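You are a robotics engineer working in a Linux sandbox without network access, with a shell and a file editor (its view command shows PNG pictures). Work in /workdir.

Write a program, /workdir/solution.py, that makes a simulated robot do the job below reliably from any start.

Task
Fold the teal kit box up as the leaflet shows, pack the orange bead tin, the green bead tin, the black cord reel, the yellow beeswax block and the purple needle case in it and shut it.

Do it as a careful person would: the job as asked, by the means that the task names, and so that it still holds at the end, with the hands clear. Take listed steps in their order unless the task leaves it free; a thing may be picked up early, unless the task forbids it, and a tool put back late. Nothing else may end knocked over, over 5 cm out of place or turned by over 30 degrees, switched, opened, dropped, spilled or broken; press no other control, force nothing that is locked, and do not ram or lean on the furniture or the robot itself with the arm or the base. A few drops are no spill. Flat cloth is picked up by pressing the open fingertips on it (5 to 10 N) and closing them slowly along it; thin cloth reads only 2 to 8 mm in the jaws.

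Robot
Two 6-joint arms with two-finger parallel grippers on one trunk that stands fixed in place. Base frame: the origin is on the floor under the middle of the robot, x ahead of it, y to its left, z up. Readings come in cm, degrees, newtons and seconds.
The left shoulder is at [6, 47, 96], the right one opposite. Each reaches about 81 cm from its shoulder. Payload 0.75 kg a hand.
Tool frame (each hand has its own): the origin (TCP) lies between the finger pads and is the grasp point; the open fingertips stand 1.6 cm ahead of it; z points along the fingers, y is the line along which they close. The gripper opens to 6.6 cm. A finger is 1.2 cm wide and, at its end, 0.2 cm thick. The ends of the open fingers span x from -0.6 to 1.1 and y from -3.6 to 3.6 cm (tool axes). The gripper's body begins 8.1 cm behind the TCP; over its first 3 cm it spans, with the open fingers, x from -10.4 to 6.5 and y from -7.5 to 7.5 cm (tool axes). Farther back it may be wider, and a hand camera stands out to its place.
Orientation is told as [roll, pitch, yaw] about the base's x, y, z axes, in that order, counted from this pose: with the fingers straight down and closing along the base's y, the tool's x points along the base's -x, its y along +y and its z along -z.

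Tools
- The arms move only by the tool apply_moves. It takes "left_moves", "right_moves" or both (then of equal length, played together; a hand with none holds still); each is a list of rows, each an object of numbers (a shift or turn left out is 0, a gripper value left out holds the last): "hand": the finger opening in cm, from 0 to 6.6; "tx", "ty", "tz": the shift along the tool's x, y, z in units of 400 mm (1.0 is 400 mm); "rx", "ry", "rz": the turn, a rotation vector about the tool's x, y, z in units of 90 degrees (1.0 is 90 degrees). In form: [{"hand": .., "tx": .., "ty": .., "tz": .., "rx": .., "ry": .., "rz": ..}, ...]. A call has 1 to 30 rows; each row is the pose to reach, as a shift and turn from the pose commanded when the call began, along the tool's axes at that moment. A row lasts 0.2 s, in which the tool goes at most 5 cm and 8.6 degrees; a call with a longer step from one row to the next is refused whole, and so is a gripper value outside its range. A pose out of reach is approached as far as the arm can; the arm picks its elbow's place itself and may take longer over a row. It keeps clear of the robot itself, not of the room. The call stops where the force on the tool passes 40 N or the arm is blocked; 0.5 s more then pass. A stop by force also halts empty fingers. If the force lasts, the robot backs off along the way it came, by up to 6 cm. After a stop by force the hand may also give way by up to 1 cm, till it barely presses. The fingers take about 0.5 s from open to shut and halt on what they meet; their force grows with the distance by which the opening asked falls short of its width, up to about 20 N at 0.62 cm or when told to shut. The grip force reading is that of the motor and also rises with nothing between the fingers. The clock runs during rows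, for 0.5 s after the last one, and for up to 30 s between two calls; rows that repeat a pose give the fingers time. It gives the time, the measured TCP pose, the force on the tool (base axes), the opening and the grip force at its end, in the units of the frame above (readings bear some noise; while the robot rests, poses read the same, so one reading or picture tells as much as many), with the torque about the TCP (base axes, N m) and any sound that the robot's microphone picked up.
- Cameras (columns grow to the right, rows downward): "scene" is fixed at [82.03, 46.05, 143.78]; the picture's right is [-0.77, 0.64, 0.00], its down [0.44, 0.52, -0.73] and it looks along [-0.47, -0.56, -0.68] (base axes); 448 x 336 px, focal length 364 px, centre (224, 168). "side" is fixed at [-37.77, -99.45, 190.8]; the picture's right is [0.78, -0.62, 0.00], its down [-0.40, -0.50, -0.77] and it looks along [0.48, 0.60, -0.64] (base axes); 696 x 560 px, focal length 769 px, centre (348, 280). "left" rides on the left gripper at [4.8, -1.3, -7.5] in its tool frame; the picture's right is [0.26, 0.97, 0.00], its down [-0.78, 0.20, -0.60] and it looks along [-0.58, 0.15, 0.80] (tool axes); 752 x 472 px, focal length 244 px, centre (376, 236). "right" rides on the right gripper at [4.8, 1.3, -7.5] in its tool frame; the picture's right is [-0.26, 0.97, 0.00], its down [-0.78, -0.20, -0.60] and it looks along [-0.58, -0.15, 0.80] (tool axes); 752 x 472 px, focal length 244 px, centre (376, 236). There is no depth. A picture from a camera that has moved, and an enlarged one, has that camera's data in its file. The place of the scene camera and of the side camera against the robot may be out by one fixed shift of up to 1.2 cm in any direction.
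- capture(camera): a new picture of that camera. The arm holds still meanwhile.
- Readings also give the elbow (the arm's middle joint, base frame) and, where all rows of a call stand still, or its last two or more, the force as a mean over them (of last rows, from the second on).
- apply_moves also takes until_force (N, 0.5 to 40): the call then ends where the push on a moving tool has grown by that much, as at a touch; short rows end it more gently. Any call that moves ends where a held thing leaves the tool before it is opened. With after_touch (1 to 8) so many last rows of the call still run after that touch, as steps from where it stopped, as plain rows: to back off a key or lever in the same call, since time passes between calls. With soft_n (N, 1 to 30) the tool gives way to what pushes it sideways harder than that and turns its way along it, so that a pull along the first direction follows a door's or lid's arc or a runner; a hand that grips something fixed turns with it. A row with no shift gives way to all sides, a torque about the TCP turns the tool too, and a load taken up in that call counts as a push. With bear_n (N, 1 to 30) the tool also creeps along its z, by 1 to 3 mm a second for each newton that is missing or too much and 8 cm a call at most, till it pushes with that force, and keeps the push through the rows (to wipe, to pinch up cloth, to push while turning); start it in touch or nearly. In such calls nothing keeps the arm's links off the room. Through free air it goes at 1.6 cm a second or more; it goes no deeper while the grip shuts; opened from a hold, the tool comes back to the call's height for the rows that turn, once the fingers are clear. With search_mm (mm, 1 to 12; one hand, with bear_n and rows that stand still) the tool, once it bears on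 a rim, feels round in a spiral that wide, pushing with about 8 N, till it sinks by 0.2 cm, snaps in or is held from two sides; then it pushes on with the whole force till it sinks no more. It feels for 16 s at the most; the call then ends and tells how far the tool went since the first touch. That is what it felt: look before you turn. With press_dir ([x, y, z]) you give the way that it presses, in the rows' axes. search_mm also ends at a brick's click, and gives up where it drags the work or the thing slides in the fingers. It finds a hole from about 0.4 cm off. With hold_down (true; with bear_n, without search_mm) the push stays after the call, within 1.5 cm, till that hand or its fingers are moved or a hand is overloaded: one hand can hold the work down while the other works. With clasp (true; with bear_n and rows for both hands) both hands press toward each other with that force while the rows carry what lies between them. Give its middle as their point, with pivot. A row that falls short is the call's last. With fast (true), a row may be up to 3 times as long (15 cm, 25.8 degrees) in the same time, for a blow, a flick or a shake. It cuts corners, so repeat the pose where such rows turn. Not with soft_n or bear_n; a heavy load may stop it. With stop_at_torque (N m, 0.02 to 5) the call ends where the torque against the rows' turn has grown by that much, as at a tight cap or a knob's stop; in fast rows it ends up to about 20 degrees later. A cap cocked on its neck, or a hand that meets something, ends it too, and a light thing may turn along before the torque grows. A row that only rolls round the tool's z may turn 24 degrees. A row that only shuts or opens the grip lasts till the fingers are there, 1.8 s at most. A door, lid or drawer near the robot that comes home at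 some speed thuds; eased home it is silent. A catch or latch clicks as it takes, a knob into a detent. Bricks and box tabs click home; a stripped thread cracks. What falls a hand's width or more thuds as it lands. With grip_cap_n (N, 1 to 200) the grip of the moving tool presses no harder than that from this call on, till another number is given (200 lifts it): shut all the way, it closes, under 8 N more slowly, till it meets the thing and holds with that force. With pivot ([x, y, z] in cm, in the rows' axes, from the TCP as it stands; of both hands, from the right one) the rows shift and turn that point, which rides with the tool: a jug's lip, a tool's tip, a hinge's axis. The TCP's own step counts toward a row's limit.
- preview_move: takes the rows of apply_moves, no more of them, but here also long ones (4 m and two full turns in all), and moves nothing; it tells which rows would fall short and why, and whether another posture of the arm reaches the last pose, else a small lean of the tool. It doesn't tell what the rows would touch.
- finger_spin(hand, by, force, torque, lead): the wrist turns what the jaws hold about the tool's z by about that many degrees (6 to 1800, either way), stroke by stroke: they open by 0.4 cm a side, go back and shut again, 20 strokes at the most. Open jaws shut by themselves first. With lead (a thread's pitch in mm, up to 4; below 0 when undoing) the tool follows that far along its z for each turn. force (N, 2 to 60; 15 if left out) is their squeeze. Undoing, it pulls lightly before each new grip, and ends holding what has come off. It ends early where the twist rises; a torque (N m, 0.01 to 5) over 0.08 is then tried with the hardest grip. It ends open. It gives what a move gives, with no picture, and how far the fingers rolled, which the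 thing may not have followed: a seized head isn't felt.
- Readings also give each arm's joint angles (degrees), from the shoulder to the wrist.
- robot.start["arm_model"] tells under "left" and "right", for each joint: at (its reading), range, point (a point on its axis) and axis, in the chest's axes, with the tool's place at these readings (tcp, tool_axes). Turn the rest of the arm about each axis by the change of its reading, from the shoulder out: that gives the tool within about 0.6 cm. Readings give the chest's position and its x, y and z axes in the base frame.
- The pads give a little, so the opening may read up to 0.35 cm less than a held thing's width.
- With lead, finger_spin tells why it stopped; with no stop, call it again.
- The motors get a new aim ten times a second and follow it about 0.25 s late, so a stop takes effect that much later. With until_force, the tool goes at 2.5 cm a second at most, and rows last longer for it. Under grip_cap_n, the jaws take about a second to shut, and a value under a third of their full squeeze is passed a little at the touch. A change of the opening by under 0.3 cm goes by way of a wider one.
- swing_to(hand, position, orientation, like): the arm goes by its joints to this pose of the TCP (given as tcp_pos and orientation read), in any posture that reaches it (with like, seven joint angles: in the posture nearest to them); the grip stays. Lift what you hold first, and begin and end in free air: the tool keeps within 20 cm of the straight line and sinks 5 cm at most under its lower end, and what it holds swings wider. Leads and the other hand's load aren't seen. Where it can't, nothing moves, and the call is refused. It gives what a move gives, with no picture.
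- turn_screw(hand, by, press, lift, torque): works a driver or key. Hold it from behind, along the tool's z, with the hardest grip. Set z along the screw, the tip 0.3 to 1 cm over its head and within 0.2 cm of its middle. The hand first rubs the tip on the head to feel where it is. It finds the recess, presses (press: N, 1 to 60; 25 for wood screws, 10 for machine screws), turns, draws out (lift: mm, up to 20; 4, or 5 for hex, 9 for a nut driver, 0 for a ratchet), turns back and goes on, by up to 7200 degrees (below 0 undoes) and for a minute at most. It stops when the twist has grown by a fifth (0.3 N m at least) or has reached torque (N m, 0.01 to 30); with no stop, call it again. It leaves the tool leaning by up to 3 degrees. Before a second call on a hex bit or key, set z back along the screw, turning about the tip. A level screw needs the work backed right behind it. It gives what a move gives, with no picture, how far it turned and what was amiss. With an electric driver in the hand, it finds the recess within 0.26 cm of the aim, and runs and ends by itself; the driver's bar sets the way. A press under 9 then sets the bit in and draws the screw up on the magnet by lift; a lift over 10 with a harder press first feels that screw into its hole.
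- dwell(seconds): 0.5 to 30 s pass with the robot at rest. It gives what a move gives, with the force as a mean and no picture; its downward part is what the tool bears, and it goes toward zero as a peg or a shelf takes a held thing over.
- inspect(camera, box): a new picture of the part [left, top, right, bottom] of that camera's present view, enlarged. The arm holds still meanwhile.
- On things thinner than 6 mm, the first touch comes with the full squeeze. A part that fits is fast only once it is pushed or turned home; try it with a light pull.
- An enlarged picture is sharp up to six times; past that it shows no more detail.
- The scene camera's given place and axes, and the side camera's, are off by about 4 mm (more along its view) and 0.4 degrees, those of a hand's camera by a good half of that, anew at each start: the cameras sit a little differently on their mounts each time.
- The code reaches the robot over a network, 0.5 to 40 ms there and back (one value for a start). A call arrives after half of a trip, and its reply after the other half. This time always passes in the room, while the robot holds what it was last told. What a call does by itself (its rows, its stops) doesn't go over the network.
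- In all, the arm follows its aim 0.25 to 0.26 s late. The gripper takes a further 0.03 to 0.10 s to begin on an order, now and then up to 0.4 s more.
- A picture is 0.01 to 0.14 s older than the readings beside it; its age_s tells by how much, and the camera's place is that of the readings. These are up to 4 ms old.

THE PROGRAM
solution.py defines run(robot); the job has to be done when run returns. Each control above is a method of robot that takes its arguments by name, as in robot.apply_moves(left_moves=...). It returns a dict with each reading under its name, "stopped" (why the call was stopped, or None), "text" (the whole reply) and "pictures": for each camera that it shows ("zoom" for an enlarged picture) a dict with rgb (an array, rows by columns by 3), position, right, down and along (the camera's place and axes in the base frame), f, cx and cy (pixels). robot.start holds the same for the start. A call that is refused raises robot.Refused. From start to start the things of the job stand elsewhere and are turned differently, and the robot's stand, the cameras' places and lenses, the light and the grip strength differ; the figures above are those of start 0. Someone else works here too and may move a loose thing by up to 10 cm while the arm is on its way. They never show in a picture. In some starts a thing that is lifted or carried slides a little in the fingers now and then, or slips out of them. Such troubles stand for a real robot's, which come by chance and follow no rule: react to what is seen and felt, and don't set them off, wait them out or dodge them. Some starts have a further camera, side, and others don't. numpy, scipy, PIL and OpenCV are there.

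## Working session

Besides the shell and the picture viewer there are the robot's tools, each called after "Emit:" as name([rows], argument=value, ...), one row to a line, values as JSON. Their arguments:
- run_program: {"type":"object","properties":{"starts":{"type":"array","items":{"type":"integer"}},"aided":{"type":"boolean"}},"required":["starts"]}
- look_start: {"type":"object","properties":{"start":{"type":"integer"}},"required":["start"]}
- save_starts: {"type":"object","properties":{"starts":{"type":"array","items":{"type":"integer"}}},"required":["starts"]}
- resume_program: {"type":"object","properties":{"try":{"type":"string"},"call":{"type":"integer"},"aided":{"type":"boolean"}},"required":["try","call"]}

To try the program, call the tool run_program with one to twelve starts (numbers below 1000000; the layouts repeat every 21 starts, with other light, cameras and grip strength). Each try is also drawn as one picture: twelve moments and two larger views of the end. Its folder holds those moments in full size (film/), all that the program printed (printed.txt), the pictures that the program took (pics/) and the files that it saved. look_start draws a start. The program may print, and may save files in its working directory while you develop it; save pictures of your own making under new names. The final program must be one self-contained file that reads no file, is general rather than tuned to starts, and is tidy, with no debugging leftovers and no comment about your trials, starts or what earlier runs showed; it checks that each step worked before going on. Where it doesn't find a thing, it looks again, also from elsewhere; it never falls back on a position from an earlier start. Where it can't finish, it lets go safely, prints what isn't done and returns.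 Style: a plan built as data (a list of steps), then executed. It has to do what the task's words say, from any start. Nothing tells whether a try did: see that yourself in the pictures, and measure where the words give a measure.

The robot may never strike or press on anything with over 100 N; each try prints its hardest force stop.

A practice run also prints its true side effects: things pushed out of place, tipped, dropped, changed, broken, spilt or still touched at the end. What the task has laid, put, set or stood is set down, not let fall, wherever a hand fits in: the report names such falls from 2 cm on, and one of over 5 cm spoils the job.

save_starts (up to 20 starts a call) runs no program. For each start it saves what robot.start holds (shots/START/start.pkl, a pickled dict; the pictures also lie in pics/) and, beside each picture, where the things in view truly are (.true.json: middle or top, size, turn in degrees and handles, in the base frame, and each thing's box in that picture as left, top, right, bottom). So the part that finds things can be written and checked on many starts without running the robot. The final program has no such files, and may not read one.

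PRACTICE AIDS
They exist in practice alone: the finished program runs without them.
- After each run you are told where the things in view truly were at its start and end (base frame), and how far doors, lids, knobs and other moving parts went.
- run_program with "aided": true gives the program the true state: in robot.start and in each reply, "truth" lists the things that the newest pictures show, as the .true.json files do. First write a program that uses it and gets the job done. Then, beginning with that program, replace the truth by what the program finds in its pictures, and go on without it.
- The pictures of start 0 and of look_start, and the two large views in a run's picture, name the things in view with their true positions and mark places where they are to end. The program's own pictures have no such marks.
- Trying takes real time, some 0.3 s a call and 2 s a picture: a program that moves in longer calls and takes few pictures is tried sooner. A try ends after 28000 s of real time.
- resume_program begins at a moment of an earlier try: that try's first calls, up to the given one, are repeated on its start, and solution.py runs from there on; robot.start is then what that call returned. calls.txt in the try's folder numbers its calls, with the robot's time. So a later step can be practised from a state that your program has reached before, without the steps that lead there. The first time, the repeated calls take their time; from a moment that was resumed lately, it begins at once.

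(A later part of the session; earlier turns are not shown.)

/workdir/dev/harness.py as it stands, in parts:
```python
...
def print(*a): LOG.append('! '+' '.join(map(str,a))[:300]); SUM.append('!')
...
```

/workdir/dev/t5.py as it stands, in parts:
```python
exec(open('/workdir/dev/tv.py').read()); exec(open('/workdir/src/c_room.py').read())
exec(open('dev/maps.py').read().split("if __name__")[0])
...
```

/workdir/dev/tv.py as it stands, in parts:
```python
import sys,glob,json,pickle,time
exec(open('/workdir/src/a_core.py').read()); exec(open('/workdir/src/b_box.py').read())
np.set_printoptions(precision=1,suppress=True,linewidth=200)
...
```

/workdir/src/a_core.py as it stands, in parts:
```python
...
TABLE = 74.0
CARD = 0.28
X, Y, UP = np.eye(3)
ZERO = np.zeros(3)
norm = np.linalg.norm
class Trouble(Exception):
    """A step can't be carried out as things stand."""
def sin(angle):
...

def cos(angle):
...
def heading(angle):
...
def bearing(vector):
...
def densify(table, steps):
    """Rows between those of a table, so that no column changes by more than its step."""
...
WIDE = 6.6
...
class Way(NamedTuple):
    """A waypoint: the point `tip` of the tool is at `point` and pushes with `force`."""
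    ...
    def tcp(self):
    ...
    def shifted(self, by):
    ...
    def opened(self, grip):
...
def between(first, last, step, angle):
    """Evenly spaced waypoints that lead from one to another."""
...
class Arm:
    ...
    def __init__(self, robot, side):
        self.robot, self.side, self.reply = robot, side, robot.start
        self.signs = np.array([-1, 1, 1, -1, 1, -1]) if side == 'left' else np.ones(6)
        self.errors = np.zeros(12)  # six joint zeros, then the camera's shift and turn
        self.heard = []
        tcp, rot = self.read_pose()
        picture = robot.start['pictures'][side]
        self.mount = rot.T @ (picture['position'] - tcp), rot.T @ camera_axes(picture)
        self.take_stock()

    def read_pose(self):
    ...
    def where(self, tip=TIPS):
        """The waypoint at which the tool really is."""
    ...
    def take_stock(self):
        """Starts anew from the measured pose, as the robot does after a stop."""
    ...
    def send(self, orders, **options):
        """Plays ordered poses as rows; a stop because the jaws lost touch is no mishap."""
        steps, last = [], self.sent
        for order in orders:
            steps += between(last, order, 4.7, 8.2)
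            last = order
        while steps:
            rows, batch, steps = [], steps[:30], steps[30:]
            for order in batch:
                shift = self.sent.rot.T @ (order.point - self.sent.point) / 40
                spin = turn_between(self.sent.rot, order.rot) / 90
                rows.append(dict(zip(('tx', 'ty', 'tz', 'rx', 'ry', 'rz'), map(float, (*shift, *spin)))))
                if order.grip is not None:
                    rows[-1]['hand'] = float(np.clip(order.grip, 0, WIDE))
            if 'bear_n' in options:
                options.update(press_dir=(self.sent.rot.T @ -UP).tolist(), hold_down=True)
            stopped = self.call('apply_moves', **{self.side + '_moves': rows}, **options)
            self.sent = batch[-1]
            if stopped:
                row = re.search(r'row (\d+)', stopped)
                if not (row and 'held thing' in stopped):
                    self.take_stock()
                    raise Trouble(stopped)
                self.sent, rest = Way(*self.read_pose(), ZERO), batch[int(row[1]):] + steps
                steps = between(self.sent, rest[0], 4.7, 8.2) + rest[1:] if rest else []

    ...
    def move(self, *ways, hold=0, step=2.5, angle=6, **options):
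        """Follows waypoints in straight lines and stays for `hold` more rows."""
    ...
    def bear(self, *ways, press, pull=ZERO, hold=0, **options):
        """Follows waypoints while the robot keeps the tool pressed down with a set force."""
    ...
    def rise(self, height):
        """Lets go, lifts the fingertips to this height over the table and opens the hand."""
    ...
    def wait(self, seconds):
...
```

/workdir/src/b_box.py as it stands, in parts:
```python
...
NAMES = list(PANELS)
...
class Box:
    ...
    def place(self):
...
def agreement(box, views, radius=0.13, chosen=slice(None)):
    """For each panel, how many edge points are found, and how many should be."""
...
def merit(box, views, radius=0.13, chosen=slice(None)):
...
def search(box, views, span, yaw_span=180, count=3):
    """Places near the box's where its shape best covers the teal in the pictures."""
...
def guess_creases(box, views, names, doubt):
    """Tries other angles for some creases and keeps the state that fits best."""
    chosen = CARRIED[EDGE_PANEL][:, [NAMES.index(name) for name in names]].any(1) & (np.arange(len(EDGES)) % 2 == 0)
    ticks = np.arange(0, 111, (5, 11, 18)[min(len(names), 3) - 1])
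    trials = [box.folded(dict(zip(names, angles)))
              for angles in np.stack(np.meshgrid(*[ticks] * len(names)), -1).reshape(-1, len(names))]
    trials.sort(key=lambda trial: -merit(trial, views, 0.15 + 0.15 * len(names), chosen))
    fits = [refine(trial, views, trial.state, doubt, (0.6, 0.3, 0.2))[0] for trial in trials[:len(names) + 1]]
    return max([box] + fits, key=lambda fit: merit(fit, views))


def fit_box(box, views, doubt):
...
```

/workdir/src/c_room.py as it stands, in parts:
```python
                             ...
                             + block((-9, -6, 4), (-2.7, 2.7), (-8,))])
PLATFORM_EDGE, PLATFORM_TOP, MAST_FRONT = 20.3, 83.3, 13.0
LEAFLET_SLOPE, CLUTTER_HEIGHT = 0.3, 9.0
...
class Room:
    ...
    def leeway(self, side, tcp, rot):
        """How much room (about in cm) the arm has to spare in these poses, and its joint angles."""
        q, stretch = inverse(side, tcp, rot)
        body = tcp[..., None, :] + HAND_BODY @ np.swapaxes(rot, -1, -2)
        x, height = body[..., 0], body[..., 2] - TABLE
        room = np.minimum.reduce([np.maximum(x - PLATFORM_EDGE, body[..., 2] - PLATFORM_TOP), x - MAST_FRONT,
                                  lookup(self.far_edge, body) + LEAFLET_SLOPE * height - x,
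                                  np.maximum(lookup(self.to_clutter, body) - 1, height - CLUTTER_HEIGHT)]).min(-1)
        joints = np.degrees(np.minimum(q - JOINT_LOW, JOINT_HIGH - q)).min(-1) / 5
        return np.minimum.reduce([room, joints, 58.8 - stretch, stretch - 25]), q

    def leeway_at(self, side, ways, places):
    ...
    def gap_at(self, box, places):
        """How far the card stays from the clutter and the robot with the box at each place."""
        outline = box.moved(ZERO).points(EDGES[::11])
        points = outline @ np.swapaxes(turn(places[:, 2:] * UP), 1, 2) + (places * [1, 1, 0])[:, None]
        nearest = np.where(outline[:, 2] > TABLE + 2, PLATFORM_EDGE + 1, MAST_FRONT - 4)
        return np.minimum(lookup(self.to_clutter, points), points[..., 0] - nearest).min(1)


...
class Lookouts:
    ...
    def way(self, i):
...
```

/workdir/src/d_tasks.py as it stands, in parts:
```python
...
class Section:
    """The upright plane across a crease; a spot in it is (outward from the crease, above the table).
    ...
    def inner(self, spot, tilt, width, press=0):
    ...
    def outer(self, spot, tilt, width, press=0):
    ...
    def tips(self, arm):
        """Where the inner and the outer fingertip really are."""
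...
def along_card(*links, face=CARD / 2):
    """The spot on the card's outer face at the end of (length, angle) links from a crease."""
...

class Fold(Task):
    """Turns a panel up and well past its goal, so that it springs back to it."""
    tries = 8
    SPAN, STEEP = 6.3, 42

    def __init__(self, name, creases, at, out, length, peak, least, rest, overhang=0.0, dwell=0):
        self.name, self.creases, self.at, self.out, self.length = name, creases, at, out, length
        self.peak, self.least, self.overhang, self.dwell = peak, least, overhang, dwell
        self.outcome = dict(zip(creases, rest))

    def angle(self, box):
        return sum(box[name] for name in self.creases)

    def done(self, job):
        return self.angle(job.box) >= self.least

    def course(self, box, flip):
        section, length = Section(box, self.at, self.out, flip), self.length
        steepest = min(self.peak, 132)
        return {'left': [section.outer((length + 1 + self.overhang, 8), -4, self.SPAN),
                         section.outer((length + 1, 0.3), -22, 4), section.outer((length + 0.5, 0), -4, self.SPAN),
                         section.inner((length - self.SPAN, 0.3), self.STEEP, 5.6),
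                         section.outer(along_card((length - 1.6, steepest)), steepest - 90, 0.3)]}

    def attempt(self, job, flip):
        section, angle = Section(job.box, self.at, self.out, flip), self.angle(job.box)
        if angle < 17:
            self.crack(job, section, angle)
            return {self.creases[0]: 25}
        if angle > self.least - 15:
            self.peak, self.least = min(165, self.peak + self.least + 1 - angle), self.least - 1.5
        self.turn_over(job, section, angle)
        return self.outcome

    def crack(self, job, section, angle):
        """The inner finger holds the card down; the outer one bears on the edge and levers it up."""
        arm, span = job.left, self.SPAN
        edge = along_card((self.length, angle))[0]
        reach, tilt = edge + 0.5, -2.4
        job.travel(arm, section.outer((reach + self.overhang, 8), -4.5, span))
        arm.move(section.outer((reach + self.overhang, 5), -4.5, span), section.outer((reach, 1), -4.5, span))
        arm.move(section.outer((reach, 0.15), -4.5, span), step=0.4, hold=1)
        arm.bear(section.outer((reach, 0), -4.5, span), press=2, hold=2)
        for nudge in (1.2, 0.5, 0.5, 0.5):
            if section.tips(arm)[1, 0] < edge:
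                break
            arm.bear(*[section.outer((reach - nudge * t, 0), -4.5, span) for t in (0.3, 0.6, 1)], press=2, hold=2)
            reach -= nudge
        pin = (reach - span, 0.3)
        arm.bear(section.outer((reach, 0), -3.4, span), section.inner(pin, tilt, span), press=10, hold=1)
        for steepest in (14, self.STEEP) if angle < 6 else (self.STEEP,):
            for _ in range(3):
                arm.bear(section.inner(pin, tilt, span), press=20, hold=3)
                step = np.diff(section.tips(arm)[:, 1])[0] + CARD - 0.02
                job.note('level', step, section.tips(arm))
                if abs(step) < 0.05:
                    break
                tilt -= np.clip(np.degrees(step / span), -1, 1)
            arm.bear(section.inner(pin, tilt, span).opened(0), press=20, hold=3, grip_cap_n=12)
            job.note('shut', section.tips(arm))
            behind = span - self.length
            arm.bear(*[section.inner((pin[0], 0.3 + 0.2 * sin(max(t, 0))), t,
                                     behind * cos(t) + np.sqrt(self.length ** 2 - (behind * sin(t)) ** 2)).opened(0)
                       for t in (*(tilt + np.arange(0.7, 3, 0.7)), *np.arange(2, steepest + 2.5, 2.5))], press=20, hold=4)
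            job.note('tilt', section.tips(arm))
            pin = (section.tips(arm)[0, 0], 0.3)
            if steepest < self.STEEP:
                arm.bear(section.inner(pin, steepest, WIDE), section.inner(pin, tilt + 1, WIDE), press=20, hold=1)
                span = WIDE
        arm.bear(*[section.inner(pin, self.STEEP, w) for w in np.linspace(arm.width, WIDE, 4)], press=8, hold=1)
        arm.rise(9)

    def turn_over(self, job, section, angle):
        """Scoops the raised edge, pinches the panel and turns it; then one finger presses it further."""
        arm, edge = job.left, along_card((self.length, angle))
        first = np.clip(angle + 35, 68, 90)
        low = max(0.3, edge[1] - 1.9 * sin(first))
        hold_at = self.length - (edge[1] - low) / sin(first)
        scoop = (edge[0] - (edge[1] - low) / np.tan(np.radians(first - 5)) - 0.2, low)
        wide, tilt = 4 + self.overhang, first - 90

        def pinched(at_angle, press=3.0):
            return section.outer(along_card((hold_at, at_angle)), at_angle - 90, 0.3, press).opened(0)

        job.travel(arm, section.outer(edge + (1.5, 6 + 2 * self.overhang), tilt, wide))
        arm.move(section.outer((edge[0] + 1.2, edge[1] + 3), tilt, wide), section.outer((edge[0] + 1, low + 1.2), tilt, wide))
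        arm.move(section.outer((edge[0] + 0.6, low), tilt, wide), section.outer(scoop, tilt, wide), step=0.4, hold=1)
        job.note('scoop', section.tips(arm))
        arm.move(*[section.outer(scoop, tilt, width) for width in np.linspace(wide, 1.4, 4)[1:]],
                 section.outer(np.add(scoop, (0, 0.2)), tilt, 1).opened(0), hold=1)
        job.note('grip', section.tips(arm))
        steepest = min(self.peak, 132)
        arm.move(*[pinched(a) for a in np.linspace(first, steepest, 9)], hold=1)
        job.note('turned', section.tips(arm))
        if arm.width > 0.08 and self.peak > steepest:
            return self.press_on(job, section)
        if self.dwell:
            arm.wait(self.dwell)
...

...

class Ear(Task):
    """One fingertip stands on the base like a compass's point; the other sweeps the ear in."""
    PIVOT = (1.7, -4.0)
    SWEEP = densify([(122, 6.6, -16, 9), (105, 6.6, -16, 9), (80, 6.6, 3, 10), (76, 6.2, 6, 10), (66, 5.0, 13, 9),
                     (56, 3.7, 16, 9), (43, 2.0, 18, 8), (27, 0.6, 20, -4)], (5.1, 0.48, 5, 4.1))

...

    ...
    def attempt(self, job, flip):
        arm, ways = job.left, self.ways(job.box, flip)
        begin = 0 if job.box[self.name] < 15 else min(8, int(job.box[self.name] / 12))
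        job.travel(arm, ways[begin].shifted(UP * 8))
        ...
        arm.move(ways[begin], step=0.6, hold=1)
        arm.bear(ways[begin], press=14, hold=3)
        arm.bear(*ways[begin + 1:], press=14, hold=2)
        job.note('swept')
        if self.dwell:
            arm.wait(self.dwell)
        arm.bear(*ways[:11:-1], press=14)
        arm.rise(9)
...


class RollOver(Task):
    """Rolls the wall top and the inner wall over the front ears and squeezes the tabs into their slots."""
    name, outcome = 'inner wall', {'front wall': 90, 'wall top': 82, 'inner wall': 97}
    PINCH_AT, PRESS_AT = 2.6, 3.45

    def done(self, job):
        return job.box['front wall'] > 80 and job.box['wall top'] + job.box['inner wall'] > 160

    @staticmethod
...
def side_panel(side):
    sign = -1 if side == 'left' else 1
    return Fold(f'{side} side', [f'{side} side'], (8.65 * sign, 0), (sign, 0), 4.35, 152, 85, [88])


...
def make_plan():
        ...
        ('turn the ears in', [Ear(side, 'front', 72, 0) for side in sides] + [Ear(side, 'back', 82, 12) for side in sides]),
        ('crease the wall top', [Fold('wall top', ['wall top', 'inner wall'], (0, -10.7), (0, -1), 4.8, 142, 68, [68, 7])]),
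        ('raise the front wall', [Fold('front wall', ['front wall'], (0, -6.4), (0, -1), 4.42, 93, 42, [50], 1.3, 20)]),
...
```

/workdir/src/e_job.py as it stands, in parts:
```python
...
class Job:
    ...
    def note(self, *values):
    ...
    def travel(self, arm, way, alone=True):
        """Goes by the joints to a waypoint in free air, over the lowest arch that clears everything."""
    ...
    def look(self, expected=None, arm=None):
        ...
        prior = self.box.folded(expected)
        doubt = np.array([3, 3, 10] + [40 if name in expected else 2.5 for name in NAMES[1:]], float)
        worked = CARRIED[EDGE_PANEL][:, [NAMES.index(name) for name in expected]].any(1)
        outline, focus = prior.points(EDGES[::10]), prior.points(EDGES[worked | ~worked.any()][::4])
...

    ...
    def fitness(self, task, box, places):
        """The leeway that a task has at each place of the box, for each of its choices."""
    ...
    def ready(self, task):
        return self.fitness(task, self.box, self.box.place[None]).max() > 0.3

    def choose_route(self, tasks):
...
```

```bash
cd /workdir && cp src/d_tasks.py dev/d_tasks_pinch.bak && python3 - <<'E'
p='src/a_core.py'; s=open(p).read()
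s=s.replace("""        self.heard = []
""","""        self.heard, self.grip = [], WIDE
""")
s=s.replace("""                if order.grip is not None:
                    rows[-1]['hand'] = float(np.clip(order.grip, 0, WIDE))
""","""                if order.grip is not None and abs(np.clip(order.grip, 0, WIDE) - self.grip) > 0.3:
                    self.grip = rows[-1]['hand'] = float(np.clip(order.grip, 0, WIDE))
""")
s=s.replace("""                row = re.search(r'row (\\d+)', stopped)
                if not (row and 'held thing' in stopped):
                    self.take_stock()
                    raise Trouble(stopped)
                self.sent, rest = Way(*self.read_pose(), ZERO), batch[int(row[1]):] + steps
                steps = between(self.sent, rest[0], 4.7, 8.2) + rest[1:] if rest else []
""","""                row, self.grip = re.search(r'row (\\d+)', stopped), -WIDE
                if not (row and 'held thing' in stopped):
                    self.take_stock()
                    raise Trouble(stopped)
                self.sent, rest = Way(*self.read_pose(), ZERO), batch[int(row[1]) - 1:] + steps
                if 'bear_n' in options:
                    rest = [order.shifted(UP * (self.sent.point - rest[0].point)[2]) for order in rest + rest[-1:] * 3]
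                steps = between(self.sent, rest[0], 4.7, 8.2) + rest[1:]
""")
s=s.replace("""                if order.grip is not None and abs(np.clip(order.grip, 0, WIDE) - self.grip) > 0.3:
                    self.grip = rows[-1]['hand'] = float(np.clip(order.grip, 0, WIDE))
""","""                grip = self.grip if order.grip is None else float(np.clip(order.grip, 0, WIDE))
                if abs(grip - self.grip) > 0.3 or grip in (0, WIDE) and grip != self.grip:
                    self.grip = rows[-1]['hand'] = grip
""").replace("row, self.grip = re.search(r'row (\\d+)', stopped), -WIDE","row, self.grip = re.search(r'row (\\d+)', stopped), np.inf")
s=s.replace("""                grip = self.grip if order.grip is None else float(np.clip(order.grip, 0, WIDE))
                if abs(grip - self.grip) > 0.3 or grip in (0, WIDE) and grip != self.grip:
                    self.grip = rows[-1]['hand'] = grip
""","""                if order.grip is not None and abs(order.grip - self.grip) > 0.3 * (0 < order.grip < WIDE):
                    self.grip = rows[-1]['hand'] = float(np.clip(order.grip, 0, WIDE))
""")
open(p,'w').write(s)

p='src/d_tasks.py'; s=open(p).read()
a=s.index("class Fold(Task)"); b=s.index("class Ear")
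s=s[:a]+'''class Fold(Task):
    """Levers a panel up and well past its goal, so that it springs back to it.

    The inner fingertip pins the card down behind the crease while the outer finger, bearing on
    the panel's edge, rises and closes. The higher the panel already stands, the farther back
    the pin can be and the farther the stroke can go, so it takes two or three goes.
    """
    tries, STEEP = 8, 42

    def __init__(self, name, creases, at, out, length, peak, least, rest, overhang=0.0, dwell=0):
        self.name, self.creases, self.at, self.out, self.length = name, creases, at, out, length
        self.peak, self.least, self.overhang, self.dwell = peak, least, overhang, dwell
        self.outcome = dict(zip(creases, rest))

    def angle(self, box):
        return sum(box[name] for name in self.creases)

    def done(self, job):
        return self.angle(job.box) >= self.least

    def course(self, box, flip):
        section, edge = Section(box, self.at, self.out, flip), self.length + 0.5
        return {'left': [section.outer((edge + self.overhang, 8), -4, WIDE), section.outer((edge + self.overhang, 0), -4, WIDE),
                         section.inner((edge - WIDE, CARD), self.STEEP, WIDE), section.inner((-4.6, CARD), self.STEEP, 2)]}

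    def attempt(self, job, flip):
        arm, section, angle = job.left, Section(job.box, self.at, self.out, flip), self.angle(job.box)
        overhang = self.overhang * (angle < 20)
        edge = along_card((self.length, angle))[0] + overhang
        above = section.outer((edge + 0.6, 8 + 2 * self.overhang), -4.5, WIDE)
        job.travel(arm, above)
        if angle < 12:
            pin, tilt = self.feel_edge(job, section, edge)
        else:
            pin, tilt = max(edge + 0.3 - WIDE, -5), 0
            arm.move(above, section.outer((edge + 0.6, 1.5), 0, WIDE))
            arm.move(section.inner((pin, 0.45), 0, WIDE), step=0.5, hold=1)
            arm.bear(section.inner((pin, CARD), 0, WIDE), press=20, hold=3)
        if angle < 6:
            self.lever(job, section, pin, tilt, angle, 26)
            angle, tilt = 5, self.level_tips(job, section, pin, tilt)
        goal = min(self.peak, 72 if angle < 20 else 130 if pin > -3.2 else 180)
        self.lever(job, section, pin, tilt, angle, goal)
        arm.rise(9 + 2 * self.overhang)
        if goal == self.peak:
            self.least, self.dwell = self.least - 2, min(30, self.dwell + 10)
        return {self.creases[0]: 0.58 * (goal - 13)}

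    def feel_edge(self, job, section, edge):
        """Slides the outer fingertip along the table up to the edge, then sets the inner one down."""
        arm, reach = job.left, edge + 0.6
        arm.move(section.outer((reach, 1), -4.5, 6.3))
        arm.move(section.outer((reach, 0.15), -4.5, 6.3), step=0.4, hold=1)
        arm.bear(section.outer((reach, 0), -4.5, 6.3), press=2, hold=2)
        for nudge in (1.3, 0.5, 0.5, 0.5):
            if section.tips(arm)[1, 0] < edge:
                break
            arm.bear(*[section.outer((reach - nudge * t, 0), -4.5, 6.3) for t in (0.3, 0.6, 1)], press=2, hold=2)
            reach -= nudge
        arm.bear(section.outer((reach, 0), -3.4, 6.3), section.inner((reach - 6.3, CARD), -2.4, 6.3), press=10, hold=1)
        return reach - 6.3, self.level_tips(job, section, reach - 6.3, -2.4)

    @staticmethod
    def level_tips(job, section, pin, tilt):
        """The tilt at which the inner fingertip is on the card and the outer one on the table."""
        arm = job.left
        for _ in range(3):
            arm.bear(section.inner((pin, CARD), tilt, arm.way.grip), press=20, hold=3)
            step = np.diff(section.tips(arm)[:, 1])[0] + CARD - 0.02
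            job.note('level', step, section.tips(arm))
            if abs(step) < 0.05:
                break
            tilt -= np.clip(np.degrees(step / arm.width), -1, 1)
        return tilt

    def stroke(self, pin, tilt, first, last):
        """The hand's tilts and openings, row by row, that turn the panel from one angle to another."""
        angles = np.linspace(first, last, 80)
        edge = np.array([along_card((self.length, angle)) for angle in angles]) - (pin, CARD)
        up_pad = edge[0] @ heading(tilt + 90)
        up_pad = np.interp(angles, [first, first + 30], [up_pad, min(up_pad, 1.2)])
        tilts = np.minimum(self.STEEP, bearing(edge.T) - np.degrees(np.arcsin(up_pad / norm(edge, axis=1))))
        by_pad = np.sum(edge.T * (heading(tilts) - 0.087 * heading(tilts + 90)), 0)
        by_tip = np.sum(edge.T * heading(angles - 90), 0) / np.maximum(0.5, cos(angles - 90 - tilts))
        widths = np.where(angles > tilts + 85, np.maximum(by_pad, by_tip), by_pad)
        rows = np.cumsum(np.maximum(abs(np.gradient(tilts)) / np.where(tilts < 1, 0.8, 2.5), abs(np.gradient(widths)) / 0.2))
        picks = np.searchsorted(rows, np.arange(rows[-1], 0, -1)[::-1])
        return tilts[picks], widths[picks]

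    def lever(self, job, section, pin, tilt, first, last):
        """One stroke and back, with the pin held down throughout."""
        arm, (tilts, widths) = job.left, self.stroke(pin, tilt, first, last)
        narrowest = widths[-1] - (0.3 if last > 80 else 1)
        grips = narrowest + np.floor(np.maximum(0, widths - 0.7 - narrowest) / 0.32) * 0.32
        ways = [section.inner((pin, CARD + 0.2 * sin(max(t, 0))), t, w).opened(grip) for t, w, grip in zip(tilts, widths, grips)]
        arm.bear(section.inner((pin, CARD), tilt, widths[0]).opened(grips[0]), press=20, hold=3, grip_cap_n=12 if first < 20 else 18)
        job.note('shut', section.tips(arm))
        arm.bear(*ways, press=22, pull=-section.out * 5 * (last > 30), hold=4)
        job.note('stroke', last, widths[-1], section.tips(arm))
        if self.dwell and last == self.peak:
            arm.wait(self.dwell)
        opening = [(tilts[-1], w) for w in np.arange(WIDE, arm.width, -0.9)[::-1]]
        arm.bear(*[section.inner((pin, CARD), t, w) for t, w in opening + [(12 if last > 30 else tilt + 1, WIDE)]], press=14, hold=1)


'''+s[b:]
s=s.replace("densify([(122, 6.6, -16, 9), (105,","densify([(136, 6.6, -16, 9), (105,")
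s=s.replace("""        arm.bear(ways[begin], press=14, hold=3)
        arm.bear(*ways[begin + 1:], press=14, hold=2)
""","""        arm.bear(ways[begin], press=20, hold=3)
        job.note('down', arm.where(ways[begin].tip).point - ways[begin].point)
        arm.bear(*ways[begin + 1:], press=20, hold=2)
""")
s=s.replace("begin = 0 if job.box[self.name] < 15 else min(8, int(job.box[self.name] / 12))","begin = 0 if job.box[self.name] < 15 else min(10, int(job.box[self.name] / 9))")
s=s.replace("arm.bear(*ways[:11:-1], press=14)","arm.bear(*ways[:14:-1], press=14)")
s=s.replace("4.8, 142, 68, [68, 7])","4.8, 112, 40, [48, 0])")
s=s.replace("4.35, 152, 85, [88])","4.35, 152, 84, [88])")
s=s.replace("""        return job.box['front wall'] > 80 and job.box['wall top'] + job.box['inner wall'] > 160
""","""        return job.box['front wall'] > 80
""")
s=s.replace("{'front wall': 90, 'wall top': 82, 'inner wall': 97}","{'front wall': 90, 'wall top': 80, 'inner wall': 100}")
open(p,'w').write(s)

p='src/b_box.py'; s=open(p).read()
s=s.replace("""    return max([box] + fits, key=lambda fit: merit(fit, views))

""","""    best = max(fits, key=lambda fit: merit(fit, views))
    gain = agreement(best, views)[0].sum() - agreement(box, views)[0].sum()
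    return best if gain > 2 and merit(best, views) > merit(box, views) else box

""")
open(p,'w').write(s)

p='src/c_room.py'; s=open(p).read()
s=s.replace("""        return np.minimum.reduce([room, joints, 58.8 - stretch, stretch - 25]), q
""","""        on_top = np.maximum(tcp[..., 0] - TABLE_EDGE, tcp[..., 2] - TABLE - 3)
        return np.minimum.reduce([room, joints, on_top, 58.8 - stretch, stretch - 25]), q
""")
s=s.replace("PLATFORM_EDGE, PLATFORM_TOP, MAST_FRONT = 20.3, 83.3, 13.0","TABLE_EDGE, PLATFORM_EDGE, PLATFORM_TOP, MAST_FRONT = 24.5, 20.3, 83.3, 13.0")
s=s.replace("PLATFORM_EDGE + 1, MAST_FRONT - 4)","PLATFORM_EDGE + 1, MAST_FRONT + 1)")
open(p,'w').write(s)

p='src/e_job.py'; s=open(p).read()
s=s.replace("""        doubt = np.array([3, 3, 10] + [40 if name in expected else 2.5 for name in NAMES[1:]], float)
""","""        doubt = np.array([3, 3, 10] + [(40, 9)[name == 'inner wall'] if name in expected else
                                       3 if abs(prior[name]) > 0.5 else 0.05 for name in NAMES[1:]], float)
""")
s=s.replace("""        return self.fitness(task, self.box, self.box.place[None]).max() > 0.3
""","""        here = self.box.place[None]
        return self.fitness(task, self.box, here).max() > 0.3 and self.room.gap_at(self.box, here)[0] > -1.5
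""")
open(p,'w').write(s)
E
python3 dev/smoke.py runs/080_start9/ck_43.pkl | cut -c1-900; python3 - <<'E'
import glob
exec(''.join(open(f).read() for f in sorted(glob.glob('/workdir/src/*.py'))))
np.set_printoptions(precision=1,suppress=True,linewidth=200)
f=side_panel('left')
for a in ((-2.4,-2.4,0,26),(-2.4,-2.4,5,72),(-2.4,0,30,130),(-4.4,0,67,152)): print(*f.stroke(*a),sep='\n')
E
```

```text
runs/080_start9/ck_43.pkl [ 38.   7. -83.] route [  40.   14. -130.] 3.7 31.6 1|left side|left side|left side|left side|right side|right side|right side|right side|left front ear|right front ear|left back ear|right back ear|wall top|wall top|route [ 46.  24. 110.] 3.0 17.6 1|front wall|front wall|inner wall|left wing|left wing|left wing|route [ 52.  22. 110.] 2.7 3.4 1|right wing|right wing|right wing|flap|flap|route [ 38.   6. -40.] 0.8 67.6 3|route [ 38.   6. -40.] 0.8 8.5 1|back wall|yellow beeswax block|yellow beeswax block|purple needle case|purple needle case|orange bead tin|green bead tin|black cord reel|black cord reel|lid {'left wing': (-0.2, 'left')} calls 595 t 1236 cpu 15 

[-1.8 -0.9 -0.3  0.6  2.1  4.6  6.9  9.5 12.1 14.4]
[6.8 6.8 6.8 6.7 6.7 6.7 6.7 6.7 6.6 6.6]
[-2.4 -1.9 -0.8 -0.2  0.3  2.   4.1  6.9  9.6 11.8 14.5 16.7 19.5 21.7 24.5 26.7 29.5 31.8 34.7 37.  39.3 41.6]
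[6.7 6.7 6.7 6.7 6.7 6.7 6.6 6.6 6.6 6.5 6.5 6.4 6.3 6.3 6.2 6.1 6.  5.9 5.8 5.7 5.6 5.5]
[-0.   1.1  4.2  6.3  8.5 11.7 13.8 15.9 19.2 21.3 23.5 26.4 28.9 31.3 33.7 36.2 38.6 41.1 42.  42.  42.  42.  42.  42.  42.  42.  42.  42.  42.  42.  42.  42.  42. ]
[6.1 6.1 6.  6.  6.  5.9 5.9 5.9 5.8 5.8 5.7 5.6 5.5 5.4 5.3 5.1 5.  4.9 4.7 4.5 4.3 4.1 3.9 3.6 3.5 3.3 3.1 2.9 2.7 2.4 2.2 2.  1.9]
[-0.   1.2  3.5  5.9  9.5 11.8 14.3 16.7 19.1 21.6 24.1 26.6 29.2 31.8 34.4 35.6 36.7 37.8 38.9 39.9 40.5 41.4 42.  42.  42.  42.  42.  42.  42.  42.  40.1 38.4]
[5.9 5.9 5.9 5.9 5.9 5.9 5.9 5.9 5.9 5.8 5.8 5.7 5.7 5.6 5.6 5.4 5.2 5.  4.8 4.6 4.4 4.2 4.  3.8 3.6 3.4 3.2 3.  2.8 2.6 2.4 2.3]
```

```bash
cd /workdir && wc -l src/* && cat src/a_core.py
```

```text
  333 src/a_core.py
  336 src/b_box.py
  240 src/c_room.py
  416 src/d_tasks.py
  496 src/e_job.py
 1821 total
"""Folds a flat mailer box, packs five things in it and shuts it.

The left hand folds; the right hand steadies the box and fetches far things. A model of the
box (its place and the angle of every crease) is fitted to the hand cameras' pictures after
each step, and a step is repeated until the model shows that it is done.
Lengths are in cm, angles in degrees (joint angles in radians), forces in newtons.
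"""
import re
from typing import NamedTuple

import cv2
import numpy as np
from scipy import ndimage, sparse
from scipy.sparse import csgraph
from scipy.spatial import KDTree
from scipy.spatial.transform import Rotation

# ---------------------------------------------------------------- geometry

TABLE = 74.0
CARD = 0.28
X, Y, UP = np.eye(3)
ZERO = np.zeros(3)
norm = np.linalg.norm


class Trouble(Exception):
    """A step can't be carried out as things stand."""


def sin(angle):
    return np.sin(np.radians(angle))


def cos(angle):
    return np.cos(np.radians(angle))


def heading(angle):
    return np.array([cos(angle), sin(angle)])


def bearing(vector):
    return np.degrees(np.arctan2(vector[1], vector[0]))


def wrap(angle, half=180.0):
    return (angle + half) % (2 * half) - half


def turn(vector):
    """Rotation matrices of rotation vectors in degrees."""
    return Rotation.from_rotvec(np.radians(vector)).as_matrix()


def turn_between(first, second):
    """The rotation vector, in the first frame's axes, that leads to the second."""
    return np.degrees(Rotation.from_matrix(first.T @ second).as_rotvec())


def aim_tool(along, closing):
    """Tool axes with the fingers along one direction, closing along another."""
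    z = along / norm(along)
    y = closing - z * (closing @ z)
    y = y / norm(y)
    return np.column_stack([np.cross(y, z), y, z])


def level(angle):
    return np.array([cos(angle), sin(angle), 0])


def on_table(place, height=0.0):
    return np.array([place[0], place[1], TABLE + height])


def densify(table, steps):
    """Rows between those of a table, so that no column changes by more than its step."""
    table, rows = np.array(table, float), []
    for first, last in zip(table, table[1:]):
        count = int(np.ceil(max(abs(last - first) / steps)))
        rows += list(np.linspace(first, last, count + 1)[:-1])
    return rows + [table[-1]]


# ---------------------------------------------------------------- the arms

SHOULDER = {'left': np.array([6.0, 47, 96]), 'right': np.array([6.0, -47, 96])}
UPPER_ARM = np.array([5.955, 0, 30])
FOREARM = 30.0
HAND = 19.97
FLANGE = np.array([[0, 0, 1.0], [0, 1, 0], [-1, 0, 0]])
FINGERS_DOWN = np.diag([-1.0, 1, -1])
JOINT_LOW = np.radians([-172, -101, 5, -172, 12, -172])
JOINT_HIGH = np.radians([172, 68, 175, 172, 124, 172])
JOINT_STIFFNESS = np.array([80, 160, 240, 60, 200, 10.0])
JOINT_FRICTION = np.radians([0.27, 0.79, 0.44, 0.13, 0.1, 0.32])
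JOINT_SAG = np.radians([0, 0.17, 0.18, 1.1, 0.3, 0])
TIP = 1.69
TIPS = UP * TIP
WIDE = 6.6


def forward(side, q):
    """TCP, tool axes, and a point and the direction of each joint's axis."""
    frames = [np.eye(3)]
    for axis, angle in zip((UP, Y, Y, X, Y, X), np.degrees(q) - [0, 0, 90, 0, 0, 0]):
        frames.append(frames[-1] @ turn(axis * angle))
    shoulder = SHOULDER[side]
    elbow = shoulder + frames[2] @ UPPER_ARM
    wrist = elbow + frames[3][:, 0] * FOREARM
    axes = np.array([frame[:, i] for frame, i in zip(frames, (2, 1, 1, 0, 1, 0))])
    points = np.array([shoulder, shoulder, elbow, wrist, wrist, wrist])
    return wrist + frames[6][:, 0] * HAND, frames[6] @ FLANGE, points, axes


def inverse(side, tcp, rot):
    """Joint angles and the wrist's distance from the shoulder, for one pose or many."""
    w = tcp - rot[..., 2] * HAND - SHOULDER[side]
    upper, slant = norm(UPPER_ARM), np.arctan2(UPPER_ARM[0], UPPER_ARM[2])
    stretch = norm(w, axis=-1)
    d = np.clip(stretch, 5, upper + FOREARM - 0.01)
    waist = np.arctan2(w[..., 1], w[..., 0])
    lift = (np.arctan2(norm(w[..., :2], axis=-1), w[..., 2]) - slant
            - np.arccos((upper ** 2 + d ** 2 - FOREARM ** 2) / (2 * upper * d)))
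    elbow = np.pi + slant - np.arccos((upper ** 2 + FOREARM ** 2 - d ** 2) / (2 * upper * FOREARM))
    forearm = Rotation.from_euler('ZY', np.stack([waist, lift + elbow - np.pi / 2], -1)).as_matrix()
    m = np.swapaxes(forearm, -1, -2) @ rot @ FLANGE.T
    return np.stack([waist, lift, elbow, np.arctan2(m[..., 1, 0], -m[..., 2, 0]),
                     np.arccos(np.clip(m[..., 0, 0], -1, 1)),
                     np.arctan2(m[..., 0, 1], m[..., 0, 2])], -1), stretch


class Way(NamedTuple):
    """A waypoint: the point `tip` of the tool is at `point` and pushes with `force`."""
    point: np.ndarray
    rot: np.ndarray
    tip: np.ndarray = TIPS
    grip: float = None
    force: np.ndarray = ZERO

    @property
    def tcp(self):
        return self.point - self.rot @ self.tip

    def shifted(self, by):
        return self._replace(point=self.point + by)

    def pushing(self, force):
        return self._replace(force=force)

    def opened(self, grip):
        return self._replace(grip=grip)

    def placed(self, place):
        """This waypoint when what it belongs to is moved from the origin to (x, y, yaw)."""
        axes = turn(UP * place[2])
        return self._replace(point=axes @ self.point + [place[0], place[1], 0], rot=axes @ self.rot)


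def between(first, last, step, angle):
    """Evenly spaced waypoints that lead from one to another."""
    start = first.tcp + first.rot @ last.tip
    spin = turn_between(first.rot, last.rot)
    count = int(np.ceil(max(norm(last.point - start) / step, norm(spin) / angle,
                            norm(last.force - first.force) / 6, 0.5)))
    return [Way(start + (last.point - start) * t, first.rot @ turn(spin * t), last.tip, last.grip,
                first.force + (last.force - first.force) * t)
            for t in np.arange(1, count + 1) / count]


class Arm:
    """One arm, driven in true coordinates: zero errors, sag, friction and give are allowed for."""

    def __init__(self, robot, side):
        self.robot, self.side, self.reply = robot, side, robot.start
        self.signs = np.array([-1, 1, 1, -1, 1, -1]) if side == 'left' else np.ones(6)
        self.errors = np.zeros(12)  # six joint zeros, then the camera's shift and turn
        self.heard, self.grip = [], WIDE
        tcp, rot = self.read_pose()
        picture = robot.start['pictures'][side]
        self.mount = rot.T @ (picture['position'] - tcp), rot.T @ camera_axes(picture)
        self.take_stock()

    def read_pose(self):
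        angles = self.reply[self.side + '_orientation']
        rot = Rotation.from_euler('xyz', angles, degrees=True).as_matrix() @ FINGERS_DOWN
        return np.array(self.reply[self.side + '_tcp_pos']), rot

    @property
    def joints(self):
        return inverse(self.side, *self.read_pose())[0] + self.errors[:6]

    @property
    def width(self):
        return self.reply[self.side + '_gripper_width']

    @property
    def squeeze(self):
        return self.reply[self.side + '_gripper_force']

    def where(self, tip=TIPS):
        """The waypoint at which the tool really is."""
        tcp, rot = forward(self.side, self.joints)[:2]
        return Way(tcp + rot @ tip, rot, tip)

    def take_stock(self):
        """Starts anew from the measured pose, as the robot does after a stop."""
        self.way, self.goal, self.sent = self.where(), self.joints, Way(*self.read_pose(), ZERO)
        self.sliding, self.trim = np.zeros(6), np.zeros(6)

    def command(self, way, follow=True):
        """The pose to order so that the tool comes to rest at this waypoint."""
        q = inverse(self.side, way.tcp, way.rot)[0] + self.trim
        _, rot, points, axes = forward(self.side, q)
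        torque = np.sum(axes * np.cross(way.point - points, way.force), 1) / 100
        if follow:
            self.sliding = np.clip(self.sliding + wrap(np.degrees(q - self.goal)) / 0.15, -1, 1)
            if norm(way.force) > 1:
                self.sliding[1:3] = np.clip(torque[1:3] / 0.6, -1, 1)
        self.goal = q
        masses = ((0.8, (points[1] + points[2]) / 2, 2), (0.7, 0.45 * points[2] + 0.55 * points[3], 3),
                  (0.75, points[3] + rot @ [-1, 0, 7], 6))
        weight = sum(mass * np.sum(axes * np.cross(centre - points, -UP), 1) * (np.arange(6) < carriers)
                     for mass, centre, carriers in masses) * 0.0981
        order = (q - self.errors[:6] + JOINT_FRICTION * self.sliding - JOINT_SAG * weight
                 + torque / JOINT_STIFFNESS)
        return Way(*forward(self.side, order)[:2], ZERO, way.grip)

    def call(self, name, **arguments):
        self.reply = getattr(self.robot, name)(**arguments)
        self.heard.append(self.reply.get('heard', ''))
        return self.reply['stopped']

    def swing(self, way):
        """Goes by the joints to a waypoint in free air."""
        self.goal, self.trim = self.joints, np.zeros(6)
        order = self.command(way)
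        angles = Rotation.from_matrix(order.rot @ FINGERS_DOWN).as_euler('xyz', degrees=True)
        like = np.degrees(np.insert(self.goal * self.signs, 2, 0))
        try:
            stopped = self.call('swing_to', hand=self.side, position=order.point.tolist(),
                                orientation=angles.tolist(), like=like.tolist())
        except self.robot.Refused as refusal:
            self.take_stock()
            raise Trouble(f'the {self.side} arm finds no way: {refusal}')
        self.way, self.sent = way, order
        if stopped:
            self.take_stock()
            raise Trouble(stopped)

    def send(self, orders, **options):
        """Plays ordered poses as rows; a stop because the jaws lost touch is no mishap."""
        steps, last = [], self.sent
        for order in orders:
            steps += between(last, order, 4.7, 8.2)
            last = order
        while steps:
            rows, batch, steps = [], steps[:30], steps[30:]
            for order in batch:
                shift = self.sent.rot.T @ (order.point - self.sent.point) / 40
                spin = turn_between(self.sent.rot, order.rot) / 90
                rows.append(dict(zip(('tx', 'ty', 'tz', 'rx', 'ry', 'rz'), map(float, (*shift, *spin)))))
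                if order.grip is not None and abs(order.grip - self.grip) > 0.3 * (0 < order.grip < WIDE):
                    self.grip = rows[-1]['hand'] = float(np.clip(order.grip, 0, WIDE))
            if 'bear_n' in options:
                options.update(press_dir=(self.sent.rot.T @ -UP).tolist(), hold_down=True)
            stopped = self.call('apply_moves', **{self.side + '_moves': rows}, **options)
            self.sent = batch[-1]
            if stopped:
                row, self.grip = re.search(r'row (\d+)', stopped), np.inf
                if not (row and 'held thing' in stopped):
                    self.take_stock()
                    raise Trouble(stopped)
                self.sent, rest = Way(*self.read_pose(), ZERO), batch[int(row[1]) - 1:] + steps
                if 'bear_n' in options:
                    rest = [order.shifted(UP * (self.sent.point - rest[0].point)[2]) for order in rest + rest[-1:] * 3]
                steps = between(self.sent, rest[0], 4.7, 8.2) + rest[1:]

    def spread(self, ways, step, angle):
        path = []
        for way in ways:
            path += between(path[-1] if path else self.way, way, step, angle)
        return path

    def move(self, *ways, hold=0, step=2.5, angle=6, **options):
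        """Follows waypoints in straight lines and stays for `hold` more rows."""
        path = self.spread(ways, step, angle)
        orders = [self.command(way) for way in path]
        self.way = path[-1]
        self.send(orders + orders[-1:] * hold, **options)

    def bear(self, *ways, press, pull=ZERO, hold=0, **options):
        """Follows waypoints while the robot keeps the tool pressed down with a set force."""
        before, force = self.way.force, pull - UP * press
        path = self.spread([way.pushing(before) for way in ways], 3, 6)
        path += path[-1:] * hold
        orders = []
        for i, way in enumerate(path):
            plain = self.command(way, False)
            order = self.command(way.pushing(before + (force - before) * min(1, (i + 1) / min(3, len(path)))), False)
            orders.append(order.shifted(UP * (plain.point - order.point + (plain.rot - order.rot) @ way.tip)[2]))
        self.send(orders, bear_n=press, **options)
        last = path[-1]
        self.way = last.shifted(UP * (self.where(last.tip).point - last.point)[2]).pushing(force)
        self.sent = self.command(self.way)

    def settle(self, *ways, within=0.1, tries=3, **options):
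        """Moves to a waypoint, then corrects what the readings show to be left over."""
        self.move(*ways, hold=1, **options)
        way = self.way
        for _ in range(tries):
            if norm(way.point - self.where(way.tip).point) < within:
                break
            left_over = inverse(self.side, way.tcp, way.rot)[0] - self.joints
            self.trim = np.clip(self.trim + 0.8 * left_over, -0.05, 0.05)
            self.move(way, hold=1)

    def rise(self, height):
        """Lets go, lifts the fingertips to this height over the table and opens the hand."""
        way = self.way.pushing(ZERO).opened(min(WIDE, self.width + 0.9))
        lift = max(0, TABLE + height - way.point[2])
        self.move(way, way.shifted(UP * lift * 0.7), way.shifted(UP * lift).opened(WIDE),
                  step=3, hold=1, grip_cap_n=200)

    def wait(self, seconds):
        self.call('dwell', seconds=seconds)


def camera_axes(picture):
    axes = np.column_stack([picture['right'], picture['down'], picture['along']])
    return Rotation.from_matrix(axes).as_matrix()
```

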